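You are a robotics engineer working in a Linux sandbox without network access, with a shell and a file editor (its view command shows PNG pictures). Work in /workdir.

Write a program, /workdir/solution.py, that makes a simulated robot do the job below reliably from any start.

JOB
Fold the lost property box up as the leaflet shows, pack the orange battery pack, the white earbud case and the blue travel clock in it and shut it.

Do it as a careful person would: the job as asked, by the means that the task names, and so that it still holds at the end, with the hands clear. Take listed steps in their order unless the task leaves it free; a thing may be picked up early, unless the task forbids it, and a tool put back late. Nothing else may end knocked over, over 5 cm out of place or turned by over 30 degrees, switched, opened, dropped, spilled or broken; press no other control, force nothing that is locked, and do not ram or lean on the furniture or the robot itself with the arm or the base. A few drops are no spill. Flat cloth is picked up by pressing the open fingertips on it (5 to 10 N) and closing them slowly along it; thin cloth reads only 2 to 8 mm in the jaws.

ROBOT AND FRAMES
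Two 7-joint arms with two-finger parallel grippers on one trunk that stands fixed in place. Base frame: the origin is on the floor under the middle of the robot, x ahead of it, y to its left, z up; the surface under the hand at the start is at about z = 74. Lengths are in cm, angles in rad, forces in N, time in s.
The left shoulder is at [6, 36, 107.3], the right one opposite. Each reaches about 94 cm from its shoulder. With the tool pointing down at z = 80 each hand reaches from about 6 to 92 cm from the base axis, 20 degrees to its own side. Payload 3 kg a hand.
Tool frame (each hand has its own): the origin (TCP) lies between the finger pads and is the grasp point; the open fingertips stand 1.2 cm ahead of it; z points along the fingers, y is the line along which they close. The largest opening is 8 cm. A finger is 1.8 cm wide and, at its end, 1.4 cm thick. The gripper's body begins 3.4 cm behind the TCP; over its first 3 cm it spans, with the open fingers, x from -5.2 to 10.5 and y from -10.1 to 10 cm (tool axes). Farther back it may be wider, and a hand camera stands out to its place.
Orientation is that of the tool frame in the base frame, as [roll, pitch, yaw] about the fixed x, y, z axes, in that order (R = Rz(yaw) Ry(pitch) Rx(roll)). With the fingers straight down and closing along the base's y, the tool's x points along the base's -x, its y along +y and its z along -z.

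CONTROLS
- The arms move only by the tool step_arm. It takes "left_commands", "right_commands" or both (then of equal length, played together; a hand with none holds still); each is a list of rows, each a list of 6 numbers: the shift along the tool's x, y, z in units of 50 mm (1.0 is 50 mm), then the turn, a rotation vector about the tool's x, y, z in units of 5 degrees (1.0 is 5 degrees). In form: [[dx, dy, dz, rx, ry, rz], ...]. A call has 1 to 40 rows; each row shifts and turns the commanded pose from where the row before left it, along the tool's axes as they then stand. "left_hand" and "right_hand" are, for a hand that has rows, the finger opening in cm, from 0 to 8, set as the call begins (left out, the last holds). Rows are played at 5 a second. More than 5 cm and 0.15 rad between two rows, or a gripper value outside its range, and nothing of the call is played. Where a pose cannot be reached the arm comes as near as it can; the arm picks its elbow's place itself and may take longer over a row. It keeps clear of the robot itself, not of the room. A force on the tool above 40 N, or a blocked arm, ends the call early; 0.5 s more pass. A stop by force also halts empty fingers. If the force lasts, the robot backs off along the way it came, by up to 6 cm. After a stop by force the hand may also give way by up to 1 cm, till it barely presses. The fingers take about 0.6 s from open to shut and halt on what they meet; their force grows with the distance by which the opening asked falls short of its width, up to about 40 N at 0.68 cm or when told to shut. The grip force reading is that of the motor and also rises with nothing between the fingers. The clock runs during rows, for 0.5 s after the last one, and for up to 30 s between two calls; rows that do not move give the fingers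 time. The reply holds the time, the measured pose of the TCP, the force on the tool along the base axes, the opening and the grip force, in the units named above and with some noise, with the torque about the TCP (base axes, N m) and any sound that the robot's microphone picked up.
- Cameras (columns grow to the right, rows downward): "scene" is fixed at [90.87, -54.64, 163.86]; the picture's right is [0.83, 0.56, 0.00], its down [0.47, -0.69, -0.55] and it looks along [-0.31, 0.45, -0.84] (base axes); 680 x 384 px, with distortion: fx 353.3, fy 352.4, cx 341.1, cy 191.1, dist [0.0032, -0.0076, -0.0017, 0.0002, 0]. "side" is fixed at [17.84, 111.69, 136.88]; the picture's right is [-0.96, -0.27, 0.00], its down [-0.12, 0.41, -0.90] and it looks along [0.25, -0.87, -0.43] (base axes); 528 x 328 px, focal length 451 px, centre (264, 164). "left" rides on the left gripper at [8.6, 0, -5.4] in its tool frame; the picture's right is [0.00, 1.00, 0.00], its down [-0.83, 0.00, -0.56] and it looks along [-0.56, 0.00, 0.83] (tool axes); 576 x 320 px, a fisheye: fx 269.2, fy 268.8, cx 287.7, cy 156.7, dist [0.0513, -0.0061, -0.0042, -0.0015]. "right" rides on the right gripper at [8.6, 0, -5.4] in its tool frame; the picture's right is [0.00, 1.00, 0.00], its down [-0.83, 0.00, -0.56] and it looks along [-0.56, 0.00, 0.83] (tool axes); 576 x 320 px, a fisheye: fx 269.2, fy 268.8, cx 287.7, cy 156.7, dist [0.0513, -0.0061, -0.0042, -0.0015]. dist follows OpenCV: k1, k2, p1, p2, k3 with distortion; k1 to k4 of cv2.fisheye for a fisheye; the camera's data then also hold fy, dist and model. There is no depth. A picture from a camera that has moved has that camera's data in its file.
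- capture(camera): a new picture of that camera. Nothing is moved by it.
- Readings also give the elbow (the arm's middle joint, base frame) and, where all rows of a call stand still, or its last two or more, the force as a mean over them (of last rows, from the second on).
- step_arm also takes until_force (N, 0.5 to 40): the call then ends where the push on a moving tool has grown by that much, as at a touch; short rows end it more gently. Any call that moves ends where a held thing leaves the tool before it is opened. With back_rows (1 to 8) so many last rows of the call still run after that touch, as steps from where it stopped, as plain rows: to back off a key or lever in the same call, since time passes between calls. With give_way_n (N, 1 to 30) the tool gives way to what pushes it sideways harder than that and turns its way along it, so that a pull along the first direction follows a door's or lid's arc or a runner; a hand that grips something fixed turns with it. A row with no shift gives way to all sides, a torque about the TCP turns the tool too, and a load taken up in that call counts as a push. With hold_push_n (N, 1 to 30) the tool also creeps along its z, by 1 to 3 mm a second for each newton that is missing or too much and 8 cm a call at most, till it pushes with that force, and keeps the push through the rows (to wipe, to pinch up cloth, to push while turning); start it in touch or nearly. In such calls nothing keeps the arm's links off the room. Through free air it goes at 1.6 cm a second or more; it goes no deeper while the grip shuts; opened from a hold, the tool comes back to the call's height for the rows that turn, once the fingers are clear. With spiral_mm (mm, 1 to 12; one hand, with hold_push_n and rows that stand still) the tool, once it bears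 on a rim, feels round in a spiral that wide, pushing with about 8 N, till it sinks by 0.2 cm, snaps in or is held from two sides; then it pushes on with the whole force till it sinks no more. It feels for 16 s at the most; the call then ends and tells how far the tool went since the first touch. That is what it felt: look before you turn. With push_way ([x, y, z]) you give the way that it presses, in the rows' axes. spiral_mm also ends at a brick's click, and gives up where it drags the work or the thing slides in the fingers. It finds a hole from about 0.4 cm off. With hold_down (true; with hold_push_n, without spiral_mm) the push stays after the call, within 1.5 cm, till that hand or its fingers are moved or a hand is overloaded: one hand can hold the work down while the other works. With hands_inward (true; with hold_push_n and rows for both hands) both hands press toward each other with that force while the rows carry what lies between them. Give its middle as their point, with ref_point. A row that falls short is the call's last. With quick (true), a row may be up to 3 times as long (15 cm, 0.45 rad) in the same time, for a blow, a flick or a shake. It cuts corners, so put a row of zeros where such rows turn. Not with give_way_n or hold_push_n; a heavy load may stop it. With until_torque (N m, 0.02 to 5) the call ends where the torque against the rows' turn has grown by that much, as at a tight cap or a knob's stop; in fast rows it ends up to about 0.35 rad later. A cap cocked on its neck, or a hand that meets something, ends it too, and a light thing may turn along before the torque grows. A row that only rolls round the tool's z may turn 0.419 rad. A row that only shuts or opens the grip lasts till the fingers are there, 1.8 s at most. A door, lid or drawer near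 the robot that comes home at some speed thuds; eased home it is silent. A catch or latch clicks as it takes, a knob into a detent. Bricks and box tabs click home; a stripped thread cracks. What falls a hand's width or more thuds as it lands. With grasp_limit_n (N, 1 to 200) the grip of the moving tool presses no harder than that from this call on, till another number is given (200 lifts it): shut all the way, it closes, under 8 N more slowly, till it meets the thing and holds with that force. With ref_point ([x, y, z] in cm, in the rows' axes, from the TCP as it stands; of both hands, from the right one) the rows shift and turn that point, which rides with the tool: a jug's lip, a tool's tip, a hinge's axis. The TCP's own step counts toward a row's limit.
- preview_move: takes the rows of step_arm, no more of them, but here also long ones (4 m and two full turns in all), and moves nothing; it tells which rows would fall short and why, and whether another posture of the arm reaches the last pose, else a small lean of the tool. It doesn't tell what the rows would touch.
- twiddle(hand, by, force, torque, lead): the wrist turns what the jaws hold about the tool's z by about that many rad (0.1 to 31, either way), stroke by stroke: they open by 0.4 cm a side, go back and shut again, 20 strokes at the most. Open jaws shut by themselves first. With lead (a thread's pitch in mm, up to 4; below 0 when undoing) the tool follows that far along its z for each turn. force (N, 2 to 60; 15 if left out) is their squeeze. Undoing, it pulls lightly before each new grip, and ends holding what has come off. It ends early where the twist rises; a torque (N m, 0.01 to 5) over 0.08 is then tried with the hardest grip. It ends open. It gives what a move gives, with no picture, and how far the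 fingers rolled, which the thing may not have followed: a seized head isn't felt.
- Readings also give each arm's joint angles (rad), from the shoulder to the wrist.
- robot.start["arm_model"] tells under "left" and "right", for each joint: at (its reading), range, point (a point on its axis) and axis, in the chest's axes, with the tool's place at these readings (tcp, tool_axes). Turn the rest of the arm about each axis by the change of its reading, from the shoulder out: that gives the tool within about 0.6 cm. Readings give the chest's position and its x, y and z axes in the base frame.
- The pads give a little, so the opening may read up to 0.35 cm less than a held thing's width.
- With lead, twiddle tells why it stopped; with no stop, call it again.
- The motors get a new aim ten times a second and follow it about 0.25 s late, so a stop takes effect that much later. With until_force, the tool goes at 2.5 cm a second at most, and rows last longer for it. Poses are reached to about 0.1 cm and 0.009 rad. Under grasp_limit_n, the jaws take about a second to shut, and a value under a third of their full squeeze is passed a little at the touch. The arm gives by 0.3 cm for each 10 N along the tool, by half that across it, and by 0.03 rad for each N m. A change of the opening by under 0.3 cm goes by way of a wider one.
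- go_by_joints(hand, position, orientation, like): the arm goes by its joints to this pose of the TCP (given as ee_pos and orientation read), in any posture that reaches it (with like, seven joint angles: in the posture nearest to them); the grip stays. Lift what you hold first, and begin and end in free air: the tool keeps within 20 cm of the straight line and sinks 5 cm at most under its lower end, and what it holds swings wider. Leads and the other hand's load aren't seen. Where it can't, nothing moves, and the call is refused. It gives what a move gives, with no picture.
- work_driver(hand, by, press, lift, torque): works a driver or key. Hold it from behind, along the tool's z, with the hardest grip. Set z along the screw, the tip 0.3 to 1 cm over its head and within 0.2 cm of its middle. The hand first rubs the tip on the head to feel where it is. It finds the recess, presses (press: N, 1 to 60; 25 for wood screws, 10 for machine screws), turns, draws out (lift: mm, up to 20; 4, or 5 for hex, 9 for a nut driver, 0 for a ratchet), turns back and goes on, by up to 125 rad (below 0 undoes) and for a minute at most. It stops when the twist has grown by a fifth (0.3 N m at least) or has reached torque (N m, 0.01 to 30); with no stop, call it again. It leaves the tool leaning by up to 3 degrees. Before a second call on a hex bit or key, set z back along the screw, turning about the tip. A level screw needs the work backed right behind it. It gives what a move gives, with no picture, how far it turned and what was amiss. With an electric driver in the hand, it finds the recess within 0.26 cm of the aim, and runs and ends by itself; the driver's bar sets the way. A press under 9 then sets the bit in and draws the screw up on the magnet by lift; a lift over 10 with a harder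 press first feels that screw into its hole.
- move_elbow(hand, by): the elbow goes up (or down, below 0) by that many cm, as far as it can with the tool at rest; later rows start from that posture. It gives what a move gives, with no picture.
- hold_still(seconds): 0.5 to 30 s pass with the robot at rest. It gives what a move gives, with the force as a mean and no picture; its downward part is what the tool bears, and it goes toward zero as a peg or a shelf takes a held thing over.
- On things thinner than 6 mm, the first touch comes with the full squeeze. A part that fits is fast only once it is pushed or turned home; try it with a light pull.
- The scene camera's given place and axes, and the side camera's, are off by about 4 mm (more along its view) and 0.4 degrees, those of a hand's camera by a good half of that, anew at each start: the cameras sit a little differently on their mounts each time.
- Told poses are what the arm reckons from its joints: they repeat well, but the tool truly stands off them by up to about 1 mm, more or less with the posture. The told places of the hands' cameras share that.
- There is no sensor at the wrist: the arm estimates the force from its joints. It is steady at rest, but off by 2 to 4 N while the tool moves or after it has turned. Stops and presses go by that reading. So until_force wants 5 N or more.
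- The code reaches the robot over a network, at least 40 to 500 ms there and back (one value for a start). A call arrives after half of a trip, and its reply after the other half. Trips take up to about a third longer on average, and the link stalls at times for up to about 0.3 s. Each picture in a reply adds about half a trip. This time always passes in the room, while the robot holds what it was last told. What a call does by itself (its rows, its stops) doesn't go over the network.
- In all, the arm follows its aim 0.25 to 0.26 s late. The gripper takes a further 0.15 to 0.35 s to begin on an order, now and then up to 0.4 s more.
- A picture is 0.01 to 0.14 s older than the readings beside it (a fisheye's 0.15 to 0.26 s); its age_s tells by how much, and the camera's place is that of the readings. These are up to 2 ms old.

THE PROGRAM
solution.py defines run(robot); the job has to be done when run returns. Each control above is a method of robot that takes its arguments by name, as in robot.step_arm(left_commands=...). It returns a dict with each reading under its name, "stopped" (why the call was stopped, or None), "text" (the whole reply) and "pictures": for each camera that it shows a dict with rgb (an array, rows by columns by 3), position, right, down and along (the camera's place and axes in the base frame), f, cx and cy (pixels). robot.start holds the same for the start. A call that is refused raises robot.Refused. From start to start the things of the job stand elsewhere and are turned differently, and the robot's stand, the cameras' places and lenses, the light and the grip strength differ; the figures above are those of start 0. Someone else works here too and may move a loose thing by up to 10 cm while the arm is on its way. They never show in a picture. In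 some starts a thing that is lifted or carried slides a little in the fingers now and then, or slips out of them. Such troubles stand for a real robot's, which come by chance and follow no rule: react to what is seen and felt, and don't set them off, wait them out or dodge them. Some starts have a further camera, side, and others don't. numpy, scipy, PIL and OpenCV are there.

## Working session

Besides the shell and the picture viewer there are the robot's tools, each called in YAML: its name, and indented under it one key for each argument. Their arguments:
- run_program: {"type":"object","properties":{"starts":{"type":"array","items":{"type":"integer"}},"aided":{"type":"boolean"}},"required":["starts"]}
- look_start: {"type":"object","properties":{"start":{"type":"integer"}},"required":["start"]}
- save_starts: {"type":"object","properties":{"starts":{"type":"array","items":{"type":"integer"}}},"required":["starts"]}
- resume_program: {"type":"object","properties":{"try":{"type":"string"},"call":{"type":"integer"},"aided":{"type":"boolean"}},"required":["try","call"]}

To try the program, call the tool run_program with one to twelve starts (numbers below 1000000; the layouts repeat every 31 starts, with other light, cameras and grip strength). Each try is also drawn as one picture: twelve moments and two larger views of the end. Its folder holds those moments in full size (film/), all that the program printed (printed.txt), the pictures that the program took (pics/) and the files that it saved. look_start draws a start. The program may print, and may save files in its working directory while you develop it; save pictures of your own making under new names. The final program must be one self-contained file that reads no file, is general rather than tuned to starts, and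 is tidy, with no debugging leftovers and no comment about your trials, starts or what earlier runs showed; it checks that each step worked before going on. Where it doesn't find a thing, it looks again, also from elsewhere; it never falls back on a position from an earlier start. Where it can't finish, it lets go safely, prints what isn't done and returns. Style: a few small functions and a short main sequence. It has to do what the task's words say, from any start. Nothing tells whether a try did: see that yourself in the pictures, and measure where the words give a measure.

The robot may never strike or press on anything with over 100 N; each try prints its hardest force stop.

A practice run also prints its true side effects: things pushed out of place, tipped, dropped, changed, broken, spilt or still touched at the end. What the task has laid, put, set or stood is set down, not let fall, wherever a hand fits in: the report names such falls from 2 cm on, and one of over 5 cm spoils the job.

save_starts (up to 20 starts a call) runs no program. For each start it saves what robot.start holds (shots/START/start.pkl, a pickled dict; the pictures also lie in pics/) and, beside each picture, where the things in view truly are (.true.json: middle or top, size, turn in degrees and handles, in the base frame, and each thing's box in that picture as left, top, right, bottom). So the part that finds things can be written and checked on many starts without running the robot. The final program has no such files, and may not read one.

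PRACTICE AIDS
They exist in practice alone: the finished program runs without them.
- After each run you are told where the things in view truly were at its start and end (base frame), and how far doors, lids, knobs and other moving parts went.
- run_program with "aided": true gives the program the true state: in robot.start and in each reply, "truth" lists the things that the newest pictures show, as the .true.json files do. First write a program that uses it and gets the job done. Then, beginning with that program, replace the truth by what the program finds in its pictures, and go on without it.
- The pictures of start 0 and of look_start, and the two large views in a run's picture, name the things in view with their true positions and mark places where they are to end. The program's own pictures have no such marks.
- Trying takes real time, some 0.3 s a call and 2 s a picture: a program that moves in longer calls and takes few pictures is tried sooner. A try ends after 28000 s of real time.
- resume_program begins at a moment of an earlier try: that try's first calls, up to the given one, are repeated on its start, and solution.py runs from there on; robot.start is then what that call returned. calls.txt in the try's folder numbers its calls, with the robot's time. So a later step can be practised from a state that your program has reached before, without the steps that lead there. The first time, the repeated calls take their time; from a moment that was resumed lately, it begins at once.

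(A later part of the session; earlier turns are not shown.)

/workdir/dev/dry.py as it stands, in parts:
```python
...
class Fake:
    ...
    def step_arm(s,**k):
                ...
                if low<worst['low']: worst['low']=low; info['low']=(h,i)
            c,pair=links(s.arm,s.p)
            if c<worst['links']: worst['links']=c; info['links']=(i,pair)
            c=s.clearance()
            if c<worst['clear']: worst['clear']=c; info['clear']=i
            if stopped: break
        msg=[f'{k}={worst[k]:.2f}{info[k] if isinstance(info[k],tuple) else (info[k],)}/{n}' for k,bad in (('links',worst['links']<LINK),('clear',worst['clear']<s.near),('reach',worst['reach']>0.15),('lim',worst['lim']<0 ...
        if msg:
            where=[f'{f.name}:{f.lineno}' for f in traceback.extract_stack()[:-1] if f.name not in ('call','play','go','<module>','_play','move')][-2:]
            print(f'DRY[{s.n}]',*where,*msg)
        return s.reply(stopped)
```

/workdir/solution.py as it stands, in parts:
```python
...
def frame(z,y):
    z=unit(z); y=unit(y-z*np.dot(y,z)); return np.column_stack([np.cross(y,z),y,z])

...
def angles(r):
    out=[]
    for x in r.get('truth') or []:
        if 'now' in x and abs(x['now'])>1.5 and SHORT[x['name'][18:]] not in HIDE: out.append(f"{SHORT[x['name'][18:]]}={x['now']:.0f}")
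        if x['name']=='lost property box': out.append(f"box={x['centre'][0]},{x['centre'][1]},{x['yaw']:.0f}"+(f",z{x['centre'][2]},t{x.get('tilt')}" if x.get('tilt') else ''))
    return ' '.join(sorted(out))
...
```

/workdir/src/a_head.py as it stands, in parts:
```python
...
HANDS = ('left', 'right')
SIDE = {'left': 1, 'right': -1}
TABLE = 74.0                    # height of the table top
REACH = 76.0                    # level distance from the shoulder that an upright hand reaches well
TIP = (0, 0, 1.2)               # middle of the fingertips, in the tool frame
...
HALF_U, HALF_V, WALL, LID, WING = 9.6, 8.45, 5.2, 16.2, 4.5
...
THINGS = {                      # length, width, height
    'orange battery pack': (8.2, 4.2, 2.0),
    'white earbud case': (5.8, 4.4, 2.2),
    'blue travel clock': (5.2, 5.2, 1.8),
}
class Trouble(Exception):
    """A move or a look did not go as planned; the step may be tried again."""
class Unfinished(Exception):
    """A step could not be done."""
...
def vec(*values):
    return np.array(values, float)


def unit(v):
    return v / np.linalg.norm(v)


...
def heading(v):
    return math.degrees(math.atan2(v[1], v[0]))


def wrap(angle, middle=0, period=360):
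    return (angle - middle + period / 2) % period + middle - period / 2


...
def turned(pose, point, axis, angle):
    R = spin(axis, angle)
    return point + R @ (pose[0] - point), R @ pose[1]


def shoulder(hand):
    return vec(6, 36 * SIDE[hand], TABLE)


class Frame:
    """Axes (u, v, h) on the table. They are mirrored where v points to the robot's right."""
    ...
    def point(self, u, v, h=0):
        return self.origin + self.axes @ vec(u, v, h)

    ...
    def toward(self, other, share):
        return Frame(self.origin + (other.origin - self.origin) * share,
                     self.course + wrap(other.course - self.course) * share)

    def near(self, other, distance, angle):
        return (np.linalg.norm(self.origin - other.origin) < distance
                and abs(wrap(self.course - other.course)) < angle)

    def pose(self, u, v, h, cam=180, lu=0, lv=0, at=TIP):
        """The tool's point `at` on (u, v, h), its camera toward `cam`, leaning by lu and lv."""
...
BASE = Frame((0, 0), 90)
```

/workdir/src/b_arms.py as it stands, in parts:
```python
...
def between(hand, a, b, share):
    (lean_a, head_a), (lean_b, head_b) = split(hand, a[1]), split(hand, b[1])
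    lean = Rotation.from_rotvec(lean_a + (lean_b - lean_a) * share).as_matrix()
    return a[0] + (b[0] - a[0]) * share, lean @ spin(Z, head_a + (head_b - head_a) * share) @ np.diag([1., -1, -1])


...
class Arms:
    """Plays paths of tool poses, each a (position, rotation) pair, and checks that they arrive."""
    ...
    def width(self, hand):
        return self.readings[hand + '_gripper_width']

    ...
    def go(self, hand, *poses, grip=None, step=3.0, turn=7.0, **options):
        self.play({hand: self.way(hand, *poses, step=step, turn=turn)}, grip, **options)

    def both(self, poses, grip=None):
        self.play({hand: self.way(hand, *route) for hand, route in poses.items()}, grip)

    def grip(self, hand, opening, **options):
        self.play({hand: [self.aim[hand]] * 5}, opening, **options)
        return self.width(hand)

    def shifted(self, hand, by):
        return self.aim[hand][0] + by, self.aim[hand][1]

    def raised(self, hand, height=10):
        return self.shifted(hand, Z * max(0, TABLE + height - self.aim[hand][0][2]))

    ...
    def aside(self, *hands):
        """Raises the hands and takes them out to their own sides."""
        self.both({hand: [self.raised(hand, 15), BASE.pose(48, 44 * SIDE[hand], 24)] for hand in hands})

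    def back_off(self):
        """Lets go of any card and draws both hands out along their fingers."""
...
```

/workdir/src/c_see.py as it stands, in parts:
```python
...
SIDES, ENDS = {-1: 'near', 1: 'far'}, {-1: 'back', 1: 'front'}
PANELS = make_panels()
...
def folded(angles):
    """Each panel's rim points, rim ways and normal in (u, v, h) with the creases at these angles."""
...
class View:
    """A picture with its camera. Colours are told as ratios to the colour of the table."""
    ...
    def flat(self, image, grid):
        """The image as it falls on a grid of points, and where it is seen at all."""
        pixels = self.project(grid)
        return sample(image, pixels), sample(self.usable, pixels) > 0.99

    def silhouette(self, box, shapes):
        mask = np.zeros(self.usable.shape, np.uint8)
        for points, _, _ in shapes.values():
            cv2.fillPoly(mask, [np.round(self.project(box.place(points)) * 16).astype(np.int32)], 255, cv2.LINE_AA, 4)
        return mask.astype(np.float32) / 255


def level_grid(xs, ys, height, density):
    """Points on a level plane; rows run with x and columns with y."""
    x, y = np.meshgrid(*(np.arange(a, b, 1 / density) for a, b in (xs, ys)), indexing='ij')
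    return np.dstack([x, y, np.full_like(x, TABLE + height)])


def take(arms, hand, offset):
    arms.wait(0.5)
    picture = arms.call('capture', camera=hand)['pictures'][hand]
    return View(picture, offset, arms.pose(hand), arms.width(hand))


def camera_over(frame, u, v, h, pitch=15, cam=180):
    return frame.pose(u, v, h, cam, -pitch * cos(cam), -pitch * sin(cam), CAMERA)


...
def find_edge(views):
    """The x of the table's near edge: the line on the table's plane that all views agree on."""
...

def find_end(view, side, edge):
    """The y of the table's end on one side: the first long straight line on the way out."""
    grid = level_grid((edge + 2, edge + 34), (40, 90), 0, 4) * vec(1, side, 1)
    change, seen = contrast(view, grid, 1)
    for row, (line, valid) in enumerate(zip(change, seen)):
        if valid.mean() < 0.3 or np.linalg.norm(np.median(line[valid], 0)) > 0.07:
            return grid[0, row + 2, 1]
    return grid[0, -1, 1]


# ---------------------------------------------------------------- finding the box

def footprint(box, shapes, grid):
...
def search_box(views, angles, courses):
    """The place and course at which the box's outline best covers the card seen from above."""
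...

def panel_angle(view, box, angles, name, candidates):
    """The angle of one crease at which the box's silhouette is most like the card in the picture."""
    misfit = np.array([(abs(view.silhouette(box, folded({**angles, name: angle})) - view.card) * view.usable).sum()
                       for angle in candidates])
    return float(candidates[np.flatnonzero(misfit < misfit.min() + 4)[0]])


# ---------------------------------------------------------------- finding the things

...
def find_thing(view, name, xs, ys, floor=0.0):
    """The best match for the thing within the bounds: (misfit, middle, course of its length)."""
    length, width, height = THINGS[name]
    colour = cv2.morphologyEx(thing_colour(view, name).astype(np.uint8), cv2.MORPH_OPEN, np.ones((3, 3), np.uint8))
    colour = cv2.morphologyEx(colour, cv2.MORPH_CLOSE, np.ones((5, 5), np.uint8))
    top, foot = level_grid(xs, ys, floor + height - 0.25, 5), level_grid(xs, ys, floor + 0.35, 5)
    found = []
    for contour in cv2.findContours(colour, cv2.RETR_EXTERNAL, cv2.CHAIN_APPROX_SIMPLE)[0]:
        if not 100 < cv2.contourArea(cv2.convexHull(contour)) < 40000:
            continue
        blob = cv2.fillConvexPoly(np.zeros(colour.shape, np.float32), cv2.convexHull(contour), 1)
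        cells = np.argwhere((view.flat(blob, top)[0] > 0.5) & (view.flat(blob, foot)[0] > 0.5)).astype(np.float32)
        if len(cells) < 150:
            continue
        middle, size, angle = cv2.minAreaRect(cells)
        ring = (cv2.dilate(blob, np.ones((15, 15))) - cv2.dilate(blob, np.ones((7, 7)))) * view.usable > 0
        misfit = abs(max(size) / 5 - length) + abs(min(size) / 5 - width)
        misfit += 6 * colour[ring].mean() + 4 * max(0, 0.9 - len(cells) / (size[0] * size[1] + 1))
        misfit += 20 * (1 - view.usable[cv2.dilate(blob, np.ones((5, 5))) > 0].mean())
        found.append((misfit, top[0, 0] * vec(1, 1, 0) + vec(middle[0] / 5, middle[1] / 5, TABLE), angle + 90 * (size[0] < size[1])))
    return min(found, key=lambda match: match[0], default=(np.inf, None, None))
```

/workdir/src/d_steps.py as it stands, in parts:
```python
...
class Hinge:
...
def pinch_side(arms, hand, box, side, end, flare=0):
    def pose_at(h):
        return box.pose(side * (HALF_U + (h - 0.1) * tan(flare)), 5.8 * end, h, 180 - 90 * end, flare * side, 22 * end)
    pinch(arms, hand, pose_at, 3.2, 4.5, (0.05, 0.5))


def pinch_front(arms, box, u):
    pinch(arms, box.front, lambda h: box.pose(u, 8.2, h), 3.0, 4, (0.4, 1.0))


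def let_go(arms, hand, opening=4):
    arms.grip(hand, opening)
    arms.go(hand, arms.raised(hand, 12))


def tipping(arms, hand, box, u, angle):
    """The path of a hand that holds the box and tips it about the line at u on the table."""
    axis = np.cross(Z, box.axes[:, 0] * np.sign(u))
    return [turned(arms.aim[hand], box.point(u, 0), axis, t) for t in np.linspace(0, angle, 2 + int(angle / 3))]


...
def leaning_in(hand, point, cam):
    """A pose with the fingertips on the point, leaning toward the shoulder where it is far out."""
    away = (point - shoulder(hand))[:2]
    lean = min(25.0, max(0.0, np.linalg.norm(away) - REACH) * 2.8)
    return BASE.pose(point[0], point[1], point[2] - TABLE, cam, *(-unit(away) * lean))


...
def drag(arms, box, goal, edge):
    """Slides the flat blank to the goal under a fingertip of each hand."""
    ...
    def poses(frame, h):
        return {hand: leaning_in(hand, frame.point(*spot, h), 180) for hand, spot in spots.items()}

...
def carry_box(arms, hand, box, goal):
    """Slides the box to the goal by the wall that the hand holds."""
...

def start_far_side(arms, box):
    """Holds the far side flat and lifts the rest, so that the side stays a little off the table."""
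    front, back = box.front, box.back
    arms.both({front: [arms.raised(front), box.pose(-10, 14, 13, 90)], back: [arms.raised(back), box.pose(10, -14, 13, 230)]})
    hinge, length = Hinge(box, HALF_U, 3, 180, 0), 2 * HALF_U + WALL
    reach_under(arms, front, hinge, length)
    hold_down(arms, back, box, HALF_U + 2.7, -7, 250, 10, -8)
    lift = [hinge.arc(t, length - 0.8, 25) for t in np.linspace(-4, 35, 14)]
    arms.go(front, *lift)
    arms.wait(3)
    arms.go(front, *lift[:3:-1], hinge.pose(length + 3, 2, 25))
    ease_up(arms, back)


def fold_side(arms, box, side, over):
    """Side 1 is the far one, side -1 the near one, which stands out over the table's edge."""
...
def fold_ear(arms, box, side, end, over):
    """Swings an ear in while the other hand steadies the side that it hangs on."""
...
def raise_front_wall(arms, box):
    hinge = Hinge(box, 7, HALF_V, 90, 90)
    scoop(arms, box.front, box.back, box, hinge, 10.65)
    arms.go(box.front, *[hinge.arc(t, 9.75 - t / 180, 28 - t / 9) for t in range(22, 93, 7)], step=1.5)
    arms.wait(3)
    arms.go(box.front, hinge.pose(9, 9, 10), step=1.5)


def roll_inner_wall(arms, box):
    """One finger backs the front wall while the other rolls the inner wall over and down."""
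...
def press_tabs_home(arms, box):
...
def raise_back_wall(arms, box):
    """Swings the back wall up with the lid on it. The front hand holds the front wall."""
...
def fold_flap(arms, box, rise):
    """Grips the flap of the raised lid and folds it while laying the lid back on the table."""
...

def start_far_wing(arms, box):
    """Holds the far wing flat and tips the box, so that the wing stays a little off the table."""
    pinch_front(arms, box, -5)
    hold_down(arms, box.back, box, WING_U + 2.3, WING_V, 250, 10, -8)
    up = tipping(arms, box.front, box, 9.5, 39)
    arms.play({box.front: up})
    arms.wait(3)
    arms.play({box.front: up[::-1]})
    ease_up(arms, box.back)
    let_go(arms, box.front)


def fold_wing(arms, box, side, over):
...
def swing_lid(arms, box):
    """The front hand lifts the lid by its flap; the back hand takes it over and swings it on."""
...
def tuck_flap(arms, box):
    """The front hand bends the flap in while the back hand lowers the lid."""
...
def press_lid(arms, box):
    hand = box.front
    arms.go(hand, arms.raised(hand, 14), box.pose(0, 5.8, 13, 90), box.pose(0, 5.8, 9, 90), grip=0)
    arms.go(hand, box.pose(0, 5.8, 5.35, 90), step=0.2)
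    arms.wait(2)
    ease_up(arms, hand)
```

```bash
cd /workdir; cat > src/e_main.py <<'E'


# ---------------------------------------------------------------- what is known

TRAY = ['floor', 'near side', 'far side', 'front wall']
COVER = ['back wall', 'lid', 'flap', 'near wing', 'far wing']
PACKING = {'white earbud case': (4.5, 1.8), 'blue travel clock': (-4.5, 1.8), 'orange battery pack': (0, -3.6)}


class Job:
    """The table, the box and the things as they were last seen."""

    def __init__(self, robot):
        self.arms = Arms(robot)
        self.offsets = {hand: np.zeros(6) for hand in HANDS}
        self.angles, self.trusted, self.things = {}, list(PANELS), {}
        self.box = self.edge = self.free = self.views = None

    def take(self, hand):
        return take(self.arms, hand, self.offsets[hand])

    def take_both(self, poses):
        self.arms.both({hand: [self.arms.raised(hand, 15)] for hand in HANDS})
        self.arms.both({hand: [pose] for hand, pose in poses.items()}, grip=8)
        self.views = [self.take(hand) for hand in HANDS]
        return self.views

    def look(self, middle=-5):
        """Finds the box anew with the cameras of both hands."""
        for height in (30, 42):
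            box = self.box
            self.take_both({box.front: camera_over(box, -4, middle + 17, height), box.back: camera_over(box, -4, middle - 17, height)})
            found, share = fit_box(self.views, box, self.angles, self.trusted)
            if share < 0.7:
                guess = search_box(self.views, self.angles, box.course + np.arange(-40, 41, 4))
                found, share = max((found, share), fit_box(self.views, guess, self.angles, self.trusted), key=lambda fit: fit[1])
            if share > 0.4:
                self.box = found
                return
        raise Unfinished('the box is not to be seen')

    def angle(self, name, least=0, most=110):
        self.angles[name] = crease_angle(self.views, self.box, self.angles, name, np.arange(least, most + 1, 2))
        return self.angles[name]

    def achieve(self, what, act, done, middle=-5, tries=3):
        """Acts and looks until the look shows that it is done."""
        for n in range(tries):
            try:
                act(n)
            except Trouble as trouble:
                print(f'{what}: {trouble}')
                self.arms.back_off()
            self.look(middle)
            if done():
                return
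        raise Unfinished(f'could not {what}')


def survey(job):
    """Finds the table's edge, the blank and the things, and the free places on the table."""
    start = job.arms.robot.start['pictures']
    views = [View(start[hand], tool=job.arms.pose(hand)) for hand in HANDS] + [View(start['scene'])]
    for x, y in ((46, 28), (54, 18), (40, 36)):
        views += job.take_both({hand: camera_over(BASE, x, y * SIDE[hand], 46) for hand in HANDS})
        fits = [fit_box(job.views, search_box(job.views, {}, course + np.arange(-60, 61, 4)), {}, job.trusted) for course in (90, 270)]
        job.box, share = max(fits, key=lambda fit: fit[1])
        if share > 0.6:
            break
    else:
        raise Unfinished('the flat box is not to be seen')
    job.edge = find_edge(views)
    job.free = free_table(job.views, job.box, job.edge)
    for name in THINGS:
        misfit, middle, course = spot(job, job.views, name)
        if misfit < 4:
            job.things[name] = Frame(middle, course)


def calibrate(job):
    """Learns how each hand's camera sits on its mount from three views of the flat blank."""
    box = job.box
    places = [{box.front: (u, 12, h, 15, 180 - turn), box.back: (u, -24, h, 15, 180 + turn)}
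              for u, h, turn in ((-5, 34, 0), (0, 24, 45), (-2, 30, 85))]
    pairs = [job.take_both({hand: camera_over(box, *place) for hand, place in both.items()}) for both in places]
    for hand, views in zip(HANDS, zip(*pairs)):
        if fit_box(views, box, {}, job.trusted, calibrate=True)[1] > 0.7:
            job.offsets[hand] = views[0].offset


# ---------------------------------------------------------------- the things

def spot(job, views, name):
    return min((find_thing(view, name, (job.edge - 2, job.edge + 55), (-80, 80)) for view in views), key=lambda match: match[0])


def nearer_hand(point):
    return 'left' if point[1] > 0 else 'right'


def look_at_thing(job, hand, name, point, height=27):
    away = point - shoulder(hand)
    beyond = max(0, np.linalg.norm(away) - 68)
    x, y, _ = point - unit(away) * beyond - X * 6
    job.arms.go(hand, job.arms.raised(hand, 15))
    job.arms.go(hand, camera_over(BASE, x, y, height, max(-10, 15 - 1.5 * beyond)), grip=8)
    misfit, middle, course = find_thing(job.take(hand), name, point[0] + vec(-18, 18), point[1] + vec(-18, 18))
    return Frame(middle, course) if misfit < 2 else None


def locate(job, name):
    """Looks for the thing where it was last seen and then all over the table. Returns the hand over it."""
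    places = [job.things[name].origin] if name in job.things else []
    places += [BASE.point(job.edge + x, y) for y in (-36, -12, 36, 12, -58, 58) for x in (10, 28)]
    for place in places:
        hand = nearer_hand(place)
        job.arms.aside(*[other for other in HANDS if other != hand])
        for _ in range(4):
            thing = look_at_thing(job, hand, name, place)
            if thing is None:
                break
            job.things[name], moved, place = thing, np.linalg.norm(thing.origin - place), thing.origin
            if moved < 2.5:
                return hand
    raise Unfinished(f'the {name} is not to be seen')


def pick(job, name):
    """Grips the thing across its width. Returns the hand and the thing's frame."""
    arms, (length, width, _) = job.arms, THINGS[name]
    hand = locate(job, name)
    middle = job.things[name].origin
    cam = wrap(job.things[name].course, 180, 90 if length == width else 180)
    arms.go(hand, leaning_in(hand, middle + Z * 9, cam), leaning_in(hand, middle + Z * 3.2, cam), grip=7.6)
    arms.go(hand, leaning_in(hand, middle + Z * 0.35, cam), step=0.4, until_force=12)
    if abs(arms.grip(hand, 0, grasp_limit_n=30) - width) > 0.6:
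        raise Trouble(f'the {name} is not gripped across its width')
    return hand, Frame(middle, cam)


def move_thing(job, name, goal_of, height):
    """Carries the thing at that height to the frame that `goal_of` gives for the hand, and sets it down."""
    arms = job.arms
    hand, thing = pick(job, name)
    goal, sink = goal_of(hand)
    p, R = turned(arms.aim[hand], thing.origin, Z, wrap(goal.course - thing.course))
    p = p + goal.origin - thing.origin
    arms.go(hand, arms.shifted(hand, Z * 2), step=0.5)
    arms.go(hand, arms.shifted(hand, Z * (height - 2)), (p + Z * height, R), step=2)
    job.things[name] = goal
    if arms.width(hand) < THINGS[name][1] - 1:
        raise Trouble(f'the {name} has slipped out')
    arms.go(hand, (p + Z * 2.5, R))
    arms.go(hand, (p + Z * sink, R), step=0.3)
    arms.grip(hand, arms.width(hand) + 0.9, grasp_limit_n=200)
    arms.go(hand, arms.raised(hand, 12))


def work_place(job):
    """Where the blank is folded: its near side stands out over the table's edge."""
    mirror = job.box.mirror
    return Frame((job.edge + 10, -mirror * (1 + (job.edge - 35) / 4)), 90 * mirror)


def work_area(job):
    """For each cell of the table, how far it is from all that the box and the fingers will sweep."""
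    goal, swept = work_place(job), 0
    for share in np.linspace(0, 1, 9):
        swept = swept | footprint(job.box.toward(goal, share), folded({}), PLAN)
    u, v, _ = np.moveaxis((PLAN - goal.origin) @ goal.axes, 2, 0)
    swept |= (u < 14) & (v > -35) & (v < 38) | (u < 18) & (v > -15) & (v < 38)
    return cv2.distanceTransform(1 - swept, cv2.DIST_L2, 5) / PLAN_DENSITY


def parking_place(job, hand, name):
    """The nearest free place outside the work area, with the thing's length toward the robot."""
    outline = np.ones((round(10 * PLAN_DENSITY), round(9 * PLAN_DENSITY)), np.uint8)
    usable = job.free & (work_area(job) > 0.5)
    for other, thing in job.things.items():
        if other != name:
            usable &= np.linalg.norm(PLAN - thing.origin, axis=2) > THINGS[other][0] / 2 + 1
    usable = cv2.erode(usable.astype(np.uint8), outline, borderValue=0) > 0
    reach = np.linalg.norm(PLAN - shoulder(hand), axis=2)
    cost = np.linalg.norm(PLAN - job.things[name].origin, axis=2) + 5 * np.maximum(0, reach - REACH)
    cost[~usable | (reach > REACH + 4)] = np.inf
    if np.isinf(cost.min()):
        raise Unfinished(f'there is no free place for the {name}')
    return Frame(PLAN.reshape(-1, 3)[cost.argmin()], 180), 0.1


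def in_the_way(job, name):
    thing, (length, width, _) = job.things[name], THINGS[name]
    corners = np.array([thing.point(u * width / 2, v * length / 2) for u in (-1, 0, 1) for v in (-1, 0, 1)])
    cells = np.round((corners - PLAN[0, 0])[:, :2] * PLAN_DENSITY).astype(int)
    far_out = np.linalg.norm(thing.origin - shoulder(nearer_hand(thing.origin))) > REACH + 4
    return far_out or work_area(job)[cells[:, 0], cells[:, 1]].min() < 0.1


def clear_the_table(job):
    for name in THINGS:
        if name not in job.things:
            locate(job, name)
    for name in THINGS:
        for _ in range(5):
            if not in_the_way(job, name):
                break
            try:
                move_thing(job, name, lambda hand: parking_place(job, hand, name), 3.5)
            except Trouble as trouble:
                print(f'moving the {name} aside: {trouble}')
                job.arms.back_off()
                locate(job, name)
        else:
            raise Unfinished(f'could not move the {name} aside')


def is_packed(job, name):
    middle = job.box.origin
    for view in job.views:
        misfit, place, _ = find_thing(view, name, middle[0] + vec(-12, 12), middle[1] + vec(-12, 12), 0.2)
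        if misfit < 3 and np.all(abs((place - middle) @ job.box.axes)[:2] < vec(HALF_U, HALF_V) - 1.5):
            return True
    return False


def pack(job):
    slide_box(job, min(job.edge + 14, 66), 17)
    for name, (u, v) in PACKING.items():
        def goal_of(hand):
            return Frame(job.box.point(u, v), heading(-job.box.axes[:, 0])), 0.65
        job.achieve(f'pack the {name}', lambda n: move_thing(job, name, goal_of, 6.5), lambda: is_packed(job, name), 0, 5)


# ---------------------------------------------------------------- the steps of the leaflet

def bring_blank(job):
    goal = work_place(job)
    job.look()
    job.achieve('slide the blank to the edge', lambda n: drag(job.arms, job.box, goal, job.edge),
                lambda: job.box.near(goal, 2, 2) and abs(job.box.origin[0] - goal.origin[0]) < 0.7, tries=7)
    calibrate(job)
    job.look()


def slide_box(job, x, y):
    goal = Frame((x, y * job.box.mirror), 90 * job.box.mirror)

    def act(n):
        pinch_front(job.arms, job.box, 0)
        job.arms.aside(job.box.back)
        carry_box(job.arms, job.box.front, job.box, goal)
        let_go(job.arms, job.box.front)
        job.box = goal

    if not job.box.near(goal, 0.8, 2):
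        job.achieve('slide the box', act, lambda: job.box.near(goal, 0.8, 2))


def fold_sides(job):
    job.trusted = ['front wall', 'inner wall'] + COVER
    job.angles['far side'] = 15
    job.achieve('lift the far side', lambda n: start_far_side(job.arms, job.box, 35 + 5 * n), lambda: job.angle('far side', 0, 40) > 7)
    for side, name in SIDES.items():
        job.angles[f'{name} side'] = 90
        job.achieve(f'fold the {name} side up', lambda n: fold_side(job.arms, job.box, side, 160 + 4 * n),
                    lambda: job.angle(f'{name} side') > 84)


def fold_ears(job):
    for side, end, over, least in ((1, -1, 163, 88), (-1, -1, 163, 88), (-1, 1, 147, 76), (1, 1, 147, 76)):
        name = f'{SIDES[side]} {ENDS[end]} ear'
        job.angles[name] = 90
        job.achieve(f'fold the {name} in', lambda n: fold_ear(job.arms, job.box, side, end, over + 5 * n), lambda: job.angle(name) > least)


def fold_front(job):
    def act(n):
        pinch_side(job.arms, job.box.back, job.box, 1, -1)
        raise_front_wall(job.arms, job.box)
        roll_inner_wall(job.arms, job.box)
        let_go(job.arms, job.box.back)

    job.trusted = TRAY + COVER
    job.angles.update({'front wall': 90, 'wall top': 90, 'inner wall': 90})
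    job.achieve('roll the front wall over', act, lambda: job.angle('front wall') > 80)
    job.achieve('press the tabs home', lambda n: press_tabs_home(job.arms, job.box), lambda: job.angle('front wall') > 80)


def fold_back(job):
    def act(n):
        pinch_front(job.arms, job.box, 4)
        raise_back_wall(job.arms, job.box)
        fold_flap(job.arms, job.box, 42)
        let_go(job.arms, job.box.front)

    slide_box(job, job.edge + 10, 20)
    job.trusted = TRAY
    job.angles['flap'] = 68
    job.achieve('fold the back wall and the flap', act, lambda: job.angle('flap') > 45, -12)


def fold_wings(job):
    job.angles['far wing'] = 10
    job.achieve('lift the far wing', lambda n: start_far_wing(job.arms, job.box, 39 + 4 * n), lambda: job.angle('far wing', 0, 40) > 6, -12)
    for side, name in SIDES.items():
        job.angles[f'{name} wing'] = 94
        job.achieve(f'fold the {name} wing', lambda n: fold_wing(job.arms, job.box, side, 160 + 4 * n),
                    lambda: job.angle(f'{name} wing') > 88, -12)


def shut(job):
    def act(n):
        swing_lid(job.arms, job.box)
        tuck_flap(job.arms, job.box)

    job.angles.update({'back wall': 90, 'lid': 85, 'flap': 90})
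    job.achieve('close the lid', act, lambda: True, 0)
    job.achieve('press the lid shut', lambda n: press_lid(job.arms, job.box), lambda: True, 0)


STEPS = [
    ('finding the box and the things', survey),
    ('making room', clear_the_table),
    ('bringing the blank to the edge', bring_blank),
    ('the sides', fold_sides),
    ('the ears', fold_ears),
    ('the front wall', fold_front),
    ('the back wall and the flap', fold_back),
    ('the wings', fold_wings),
    ('packing', pack),
    ('shutting the lid', shut),
]


def run(robot):
    job = Job(robot)
    for n, (_, step) in enumerate(STEPS):
        try:
            step(job)
        except (Trouble, Unfinished) as reason:
            print(f'Stopped: {reason}. Not done: ' + ', '.join(what for what, _ in STEPS[n:]) + '.')
            job.arms.back_off()
            return
    print('The box is folded, packed and shut.')
E
python3 - <<'E'
import re
p='/workdir/src/c_see.py'; s=open(p).read()
a=s.index('def find_end'); b=s.index('# ---------------------------------------------------------------- finding the box')
s=s[:a]+'''def free_table(views, box, edge):
    """The cells of the plan that show bare table: plain ground that joins the blank without a line between."""
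    lines, seen = 0, 0
    for view in views:
        colour, visible = view.flat(cv2.GaussianBlur(np.log(view.rgb + 0.05), (0, 0), 1.2), PLAN)
        change = cv2.morphologyEx(colour, cv2.MORPH_GRADIENT, np.ones((3, 3))).max(2)
        visible = cv2.erode(visible.astype(np.uint8), np.ones((3, 3))) > 0
        lines, seen = lines | (visible & (change > 0.09)), seen | visible
    plain = (seen & ~lines & (PLAN[..., 0] > edge + 1)).astype(np.uint8)
    plain = cv2.morphologyEx(plain, cv2.MORPH_OPEN, np.ones((7, 7)))
    _, regions = cv2.connectedComponents(plain, connectivity=4)
    blank = footprint(box, folded({}), PLAN)
    beside = cv2.dilate(blank, np.ones((15, 15))) > blank
    return np.isin(regions, regions[beside]) & (plain > 0)


'''+s[b:]
s=s.replace('''def take(arms, hand, offset):''','''PLAN_DENSITY = 2
PLAN = level_grid((20, 115), (-90, 90), 0, PLAN_DENSITY)


def take(arms, hand, offset):''')
a=s.index('def panel_angle'); b=s.index('# ---------------------------------------------------------------- finding the things')
s=s[:a]+'''def crease_angle(views, box, angles, name, candidates):
    """The angle of one crease at which the box's silhouette is most like the card in the pictures."""
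    misfit = np.array([sum((abs(view.silhouette(box, folded({**angles, name: angle})) - view.card) * view.usable).sum() for view in views)
                       for angle in candidates])
    return float(candidates[misfit.argmin()])


'''+s[b:]
s=s.replace("misfit += 6 * colour[ring].mean() +","misfit += 6 * colour[ring].sum() / (ring.sum() + 1) +")
open(p,'w').write(s)
p='/workdir/src/d_steps.py'; s=open(p).read()
s=s.replace("def start_far_side(arms, box):","def start_far_side(arms, box, angle):").replace("np.linspace(-4, 35, 14)","np.linspace(-4, angle, 14)")
s=s.replace("def start_far_wing(arms, box):","def start_far_wing(arms, box, angle):").replace("tipping(arms, box.front, box, 9.5, 39)","tipping(arms, box.front, box, 9.5, angle)")
open(p,'w').write(s)
p='/workdir/src/a_head.py'; s=open(p).read()
s=s.replace("REACH = 76.0 ","REACH = 78.0 ")
open(p,'w').write(s)
E
cat > dev/build.sh <<'E'
#!/bin/bash
# build.sh [hook]  -> solution.py
cd /workdir; cat src/a_head.py src/b_arms.py src/c_see.py src/d_steps.py src/e_main.py > tmp/core.py
if [ -n "$1" ]; then cat tmp/core.py dev/$1.py > solution.py; else cp tmp/core.py solution.py; fi
python3 -m py_compile solution.py
E
chmod +x dev/build.sh
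cat > dev/dryrun.py <<'E'
import sys; sys.path.insert(0,'/workdir/dev')
import dry, numpy as np
exec(''.join(open(f'/workdir/src/{n}.py').read() for n in ('a_head','b_arms','c_see','d_steps','e_main')))
def setup(edge,m,near=2.0):
    global job
    R=dry.Fake(edge,near=near); job=Job(R); job.edge=edge
    job.box=Frame((edge+16,5),90*m+10)
    return job
Job.take=lambda s,h:None
def _look(s,middle=-5):
    box=s.box; s.take_both({box.front: camera_over(box, -4, middle + 17, 30), box.back: camera_over(box, -4, middle - 17, 30)})
Job.look=_look
def _ach(s,what,act,done,middle=-5,tries=3):
    act(0)
    if 'blank' in what: s.box=work_place(s)
    s.look(middle)
Job.achieve=_ach
fit_box=lambda *a,**k:(None,0)
_g=Arms.grip
def _grip(s,h,o,**k):
    import traceback
    names=[f.name for f in traceback.extract_stack()]
    w=0.6 if 'pinch_front' in names or 'roll_inner_wall' in names else 0.15
    if 'pick' in names: w=sys._getframe(1).f_locals['width']
    return _g(s,h,max(o,w) if o==0 else o,**k)
Arms.grip=_grip
def look_at_thing(job,hand,name,point,height=27,_f=look_at_thing):
    global find_thing
    find_thing=lambda *a:(0,job.things[name].origin,job.things[name].course)
    return _f(job,hand,name,point,height)
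if __name__=='__main__':
    edge,m=int(sys.argv[1]),int(sys.argv[2]); job=setup(edge,m)
    job.things={'orange battery pack':Frame((edge+30,-30),30),'white earbud case':Frame((edge+8,-48),120),'blue travel clock':Frame((edge+18,48),60)}
    only=sys.argv[3:] 
    for what,step in STEPS[2:]:
        if only and step.__name__ not in only:
            job.box=work_place(job) if step in (bring_blank,fold_sides,fold_ears,fold_front) else Frame((edge+10,20*m),90*m) if step!=pack else Frame((min(edge+14,66),17*m),90*m)
            job.look(); continue
        print('==',edge,m,what); step(job)
E
sed -i "s/if f.name not in ('call','play','go','<module>','_play','move')/if f.name not in ('call','play','go','both','grip','_grip','press','<lambda>','_ach','<module>','_play','move')/" dev/dry.py
(python3 dev/dryrun.py 35 1 > tmp/d1.txt 2>&1 & python3 dev/dryrun.py 55 1 > tmp/d2.txt 2>&1; wait); cat tmp/d1.txt tmp/d2.txt
```

```text
== 35 1 bringing the blank to the edge
DRY[14] calibrate:969 take_both:908 links=-0.26(7, (0, 0))/8
DRY[15] _look:11 take_both:907 links=-0.26(0, (0, 0))/1
DRY[16] _look:11 take_both:908 links=1.62(0, (0, 0))/13
== 35 1 the sides
DRY[29] fold_sides:1149 fold_side:696 lim=0.12('left', 26, 'q4=2.92')/27
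DRY[33] crease:624 reach_under:610 lim=0.09('left', 1, 'q4=2.95')/16
DRY[34] fold_side:699 crease:630 clear=1.94(9,)/10
DRY[35] fold_side:699 crease:631 clear=1.37(3,)/9
DRY[37] fold_side:699 crease:633 clear=1.38(3,)/15
DRY[38] fold_side:700 ease_up:574 clear=1.94(0,)/9
== 35 1 the ears
DRY[68] fold_ears:1157 fold_ear:717 lim=0.11('right', 13, 'q4=2.92')/14
DRY[72] fold_ears:1157 fold_ear:719 links=0.49(4, (2, 2))/5
DRY[73] fold_ears:1157 fold_ear:720 links=-0.62(18, (2, 2))/19
DRY[75] fold_ears:1157 fold_ear:722 links=-0.39(0, (2, 2))/13
DRY[81] fold_ears:1157 fold_ear:717 lim=0.11('left', 13, 'q4=2.92')/14
DRY[95] pinch_side:590 pinch:580 links=2.12(16, (2, 2))/17
DRY[96] pinch_side:590 pinch:581 links=2.34(0, (2, 2))/4
DRY[98] fold_ears:1157 fold_ear:719 links=1.64(2, (2, 2))/5
DRY[99] fold_ears:1157 fold_ear:720 links=-2.79(15, (2, 2))/16
DRY[101] fold_ears:1157 fold_ear:722 links=-2.58(0, (2, 2))/14
DRY[102] fold_ears:1157 fold_ear:723 links=2.10(0, (2, 2))/5
== 35 1 the front wall
DRY[124] act:1164 roll_inner_wall:752 links=0.95(2, (2, 2))/3
DRY[125] act:1164 roll_inner_wall:756 links=0.08(3, (2, 2))/4
DRY[126] act:1164 roll_inner_wall:756 links=-0.19(3, (2, 2))/4
DRY[127] act:1164 roll_inner_wall:756 links=-0.17(0, (2, 2))/4
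DRY[128] act:1164 roll_inner_wall:756 links=0.01(0, (2, 2))/4
DRY[129] act:1164 roll_inner_wall:756 links=0.27(0, (2, 2))/4
DRY[130] act:1164 roll_inner_wall:756 links=0.63(0, (2, 2))/4
DRY[131] act:1164 roll_inner_wall:756 links=0.83(0, (2, 2))/4
DRY[132] act:1164 roll_inner_wall:757 links=0.84(4, (2, 2))/5
DRY[133] roll_inner_wall:758 let_go:598 links=0.82(4, (2, 2))/5
DRY[134] roll_inner_wall:758 let_go:599 links=0.83(0, (2, 2))/5 clear=-0.19(4,)/5
DRY[135] act:1165 let_go:598 clear=-0.18(0,)/5
DRY[136] act:1165 let_go:599 links=1.51(2, (2, 2))/5 clear=1.49(0,)/5
DRY[137] _look:11 take_both:907 links=1.80(0, (2, 2))/3
DRY[138] _look:11 take_both:908 links=0.95(0, (2, 2))/16
tabs 5.1 [] 6.099999999999926
tabs -5.1 [] 6.099999999999983
== 35 1 the back wall and the flap
DRY[163] act:1176 raise_back_wall:777 clear=1.44(39,)/40
DRY[164] act:1176 raise_back_wall:777 links=-2.39(12, (3, 2))/13 clear=-4.43(9,)/13
DRY[166] act:1176 raise_back_wall:779 links=-2.39(0, (3, 2))/40 clear=-4.43(1,)/40
DRY[171] act:1177 fold_flap:793 links=1.30(22, (2, 0))/23
== 35 1 the wings
DRY[195] fold_wings:1191 fold_wing:815 lim=0.10('right', 26, 'q4=2.93')/27
DRY[199] crease:624 reach_under:610 lim=0.05('right', 2, 'q4=2.99')/16
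DRY[203] fold_wing:818 crease:633 links=1.59(15, (3, 0))/16 reach=6.98('right', 7)/16 lim=0.00('right', 7, 'q3=2.86')/16
DRY[204] fold_wing:819 ease_up:574 links=1.60(0, (3, 0))/9
DRY[212] fold_wing:818 crease:628 links=-0.69(11, (4, 6))/12
DRY[213] fold_wing:818 crease:630 links=-1.12(2, (5, 6))/8
DRY[214] fold_wing:818 crease:631 links=-1.34(8, (5, 6))/9
DRY[216] fold_wing:818 crease:633 links=-2.08(8, (5, 6))/16
DRY[217] fold_wing:819 ease_up:574 links=-0.52(0, (5, 6))/9
DRY[218] fold_wing:819 ease_up:575 links=0.94(4, (0, 3))/5
DRY[219] _look:11 take_both:907 links=0.88(0, (0, 3))/4
DRY[220] _look:11 take_both:908 links=1.96(0, (0, 3))/13
== 35 1 packing
== 35 1 shutting the lid
DRY[278] act:1197 swing_lid:854 clear=0.40(23,)/24
DRY[279] act:1197 swing_lid:855 clear=0.47(0,)/5
== 55 1 bringing the blank to the edge
DRY[2] _look:11 take_both:908 reach=0.17('right', 12)/13 lim=-0.03('right', 12, 'q4=0.47')/13
DRY[3] bring_blank:1123 drag:657 reach=0.17('right', 0)/13 lim=-0.03('right', 0, 'q4=0.47')/13
DRY[12] calibrate:969 take_both:908 links=1.67(8, (2, 2))/9
DRY[13] calibrate:969 take_both:907 links=1.66(0, (2, 2))/1
DRY[14] calibrate:969 take_both:908 links=-0.95(7, (2, 2))/8
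DRY[15] _look:11 take_both:907 links=-0.96(0, (2, 2))/1
DRY[16] _look:11 take_both:908 links=-0.03(0, (2, 2))/13
== 55 1 the sides
DRY[34] fold_side:699 crease:630 clear=1.92(9,)/10
DRY[35] fold_side:699 crease:631 clear=1.33(3,)/9
DRY[37] fold_side:699 crease:633 clear=1.34(3,)/15
DRY[38] fold_side:700 ease_up:574 clear=1.92(0,)/9
== 55 1 the ears
DRY[86] fold_ears:1157 fold_ear:720 links=1.94(16, (2, 2))/17
DRY[88] fold_ears:1157 fold_ear:722 links=2.09(0, (2, 2))/10
== 55 1 the front wall
DRY[134] roll_inner_wall:758 let_go:599 clear=0.75(4,)/5
DRY[135] act:1165 let_go:598 clear=0.73(4,)/5
tabs 5.1 [] 6.099999999999983
tabs -5.1 [] 6.099999999999997
== 55 1 the back wall and the flap
DRY[164] act:1176 raise_back_wall:777 clear=-1.52(12,)/13
DRY[166] act:1176 raise_back_wall:779 clear=-1.52(0,)/40
== 55 1 the wings
DRY[184] start_far_wing:803 hold_down:569 lim=0.05('right', 4, 'q4=0.55')/5
DRY[185] start_far_wing:803 hold_down:570 lim=0.02('right', 0, 'q4=0.52')/4
DRY[189] start_far_wing:808 ease_up:574 lim=0.05('right', 0, 'q4=0.55')/9
== 55 1 packing
DRY[237] pack:1115 move_thing:1033 reach=10.21('right', 37)/40 lim=-0.19('right', 36, 'q4=0.31')/40
DRY[238] pack:1115 move_thing:1033 reach=9.08('right', 0)/1 lim=-0.19('right', 0, 'q4=0.31')/1
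DRY[239] pack:1115 move_thing:1037 reach=13.89('right', 2)/4 lim=-0.19('right', 1, 'q4=0.31')/4
DRY[240] pack:1115 move_thing:1038 reach=15.94('right', 6)/7 lim=-0.19('right', 1, 'q4=0.31')/7
DRY[241] pack:1115 move_thing:1039 reach=15.94('right', 1)/5 lim=-0.19('right', 0, 'q4=0.31')/5
DRY[242] pack:1115 move_thing:1040 reach=13.49('right', 0)/6 lim=-0.19('right', 1, 'q4=0.31')/6
DRY[243] _look:11 take_both:907 reach=14.34('right', 3)/4 lim=-0.19('right', 1, 'q4=0.31')/4
DRY[244] _look:11 take_both:908 reach=15.06('right', 9)/10 lim=-0.40('right', 5, 'q4=0.10')/10
DRY[245] locate:1001 aside:224 reach=35.81('right', 1)/20 lim=-0.40('right', 0, 'q4=0.10')/20
DRY[257] _look:11 take_both:907 reach=30.06('right', 2)/3 lim=-0.40('right', 0, 'q4=0.10')/3
DRY[258] _look:11 take_both:908 reach=36.03('right', 16)/19 lim=-0.40('right', 0, 'q4=0.10')/19
DRY[260] look_at_thing:30 look_at_thing:989 reach=15.36('right', 0)/1 lim=-0.40('right', 0, 'q4=0.10')/1
DRY[261] look_at_thing:30 look_at_thing:990 reach=39.22('right', 11)/13 lim=-0.40('right', 0, 'q4=0.10')/13
DRY[262] move_thing:1028 pick:1018 reach=37.69('right', 0)/11 lim=-0.40('right', 0, 'q4=0.10')/11
DRY[263] move_thing:1028 pick:1019 reach=10.39('right', 0)/8 lim=-0.40('right', 0, 'q4=0.10')/8
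DRY[264] move_thing:1028 pick:1020 reach=5.95('right', 0)/5 lim=-0.40('right', 0, 'q4=0.10')/5
DRY[265] pack:1115 move_thing:1032 reach=9.47('right', 3)/4 lim=-0.40('right', 0, 'q4=0.10')/4
DRY[266] pack:1115 move_thing:1033 reach=23.09('right', 16)/31 lim=-0.40('right', 0, 'q4=0.10')/31
DRY[267] pack:1115 move_thing:1037 reach=15.40('right', 0)/4 lim=-0.40('right', 0, 'q4=0.10')/4
DRY[268] pack:1115 move_thing:1038 reach=11.43('right', 0)/7 lim=-0.40('right', 0, 'q4=0.10')/7
DRY[269] pack:1115 move_thing:1039 reach=8.65('right', 4)/5 lim=-0.40('right', 0, 'q4=0.10')/5
DRY[270] pack:1115 move_thing:1040 reach=25.40('right', 5)/6 lim=-0.40('right', 0, 'q4=0.10')/6
DRY[271] _look:11 take_both:907 reach=29.94('right', 3)/4 lim=-0.40('right', 0, 'q4=0.10')/4
DRY[272] _look:11 take_both:908 reach=35.42('right', 4)/10 lim=-0.40('right', 0, 'q4=0.10')/10
== 55 1 shutting the lid
DRY[273] swing_lid:848 aside:224 reach=35.82('right', 1)/20 lim=-0.40('right', 0, 'q4=0.10')/20
DRY[278] act:1197 swing_lid:854 clear=0.40(23,)/24 reach=38.55('right', 8)/24 lim=-0.40('right', 0, 'q4=0.10')/24
DRY[279] act:1197 swing_lid:855 clear=0.47(0,)/5
DRY[282] act:1197 swing_lid:858 reach=30.80('right', 16)/28 lim=-0.40('right', 0, 'q4=0.10')/28
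DRY[285] act:1198 tuck_flap:869 reach=27.40('right', 0)/6 lim=-0.40('right', 0, 'q4=0.10')/6
DRY[287] act:1198 tuck_flap:872 reach=15.37('right', 0)/8 lim=-0.40('right', 0, 'q4=0.10')/8
DRY[289] act:1198 tuck_flap:875 reach=11.47('right', 0)/4 lim=-0.40('right', 0, 'q4=0.10')/4
DRY[290] tuck_flap:876 ease_up:574 reach=14.24('right', 8)/9 lim=-0.40('right', 0, 'q4=0.10')/9
DRY[291] tuck_flap:876 ease_up:575 reach=16.93('right', 2)/3 lim=-0.40('right', 0, 'q4=0.10')/3
DRY[292] _look:11 take_both:907 reach=22.15('right', 2)/3 lim=-0.40('right', 0, 'q4=0.10')/3
DRY[293] _look:11 take_both:908 reach=34.89('right', 11)/16 lim=-0.40('right', 0, 'q4=0.10')/16
DRY[299] _look:11 take_both:907 reach=15.26('right', 0)/3 lim=-0.40('right', 0, 'q4=0.10')/3
DRY[300] _look:11 take_both:908 reach=15.26('right', 0)/14 lim=-0.40('right', 0, 'q4=0.10')/14
```

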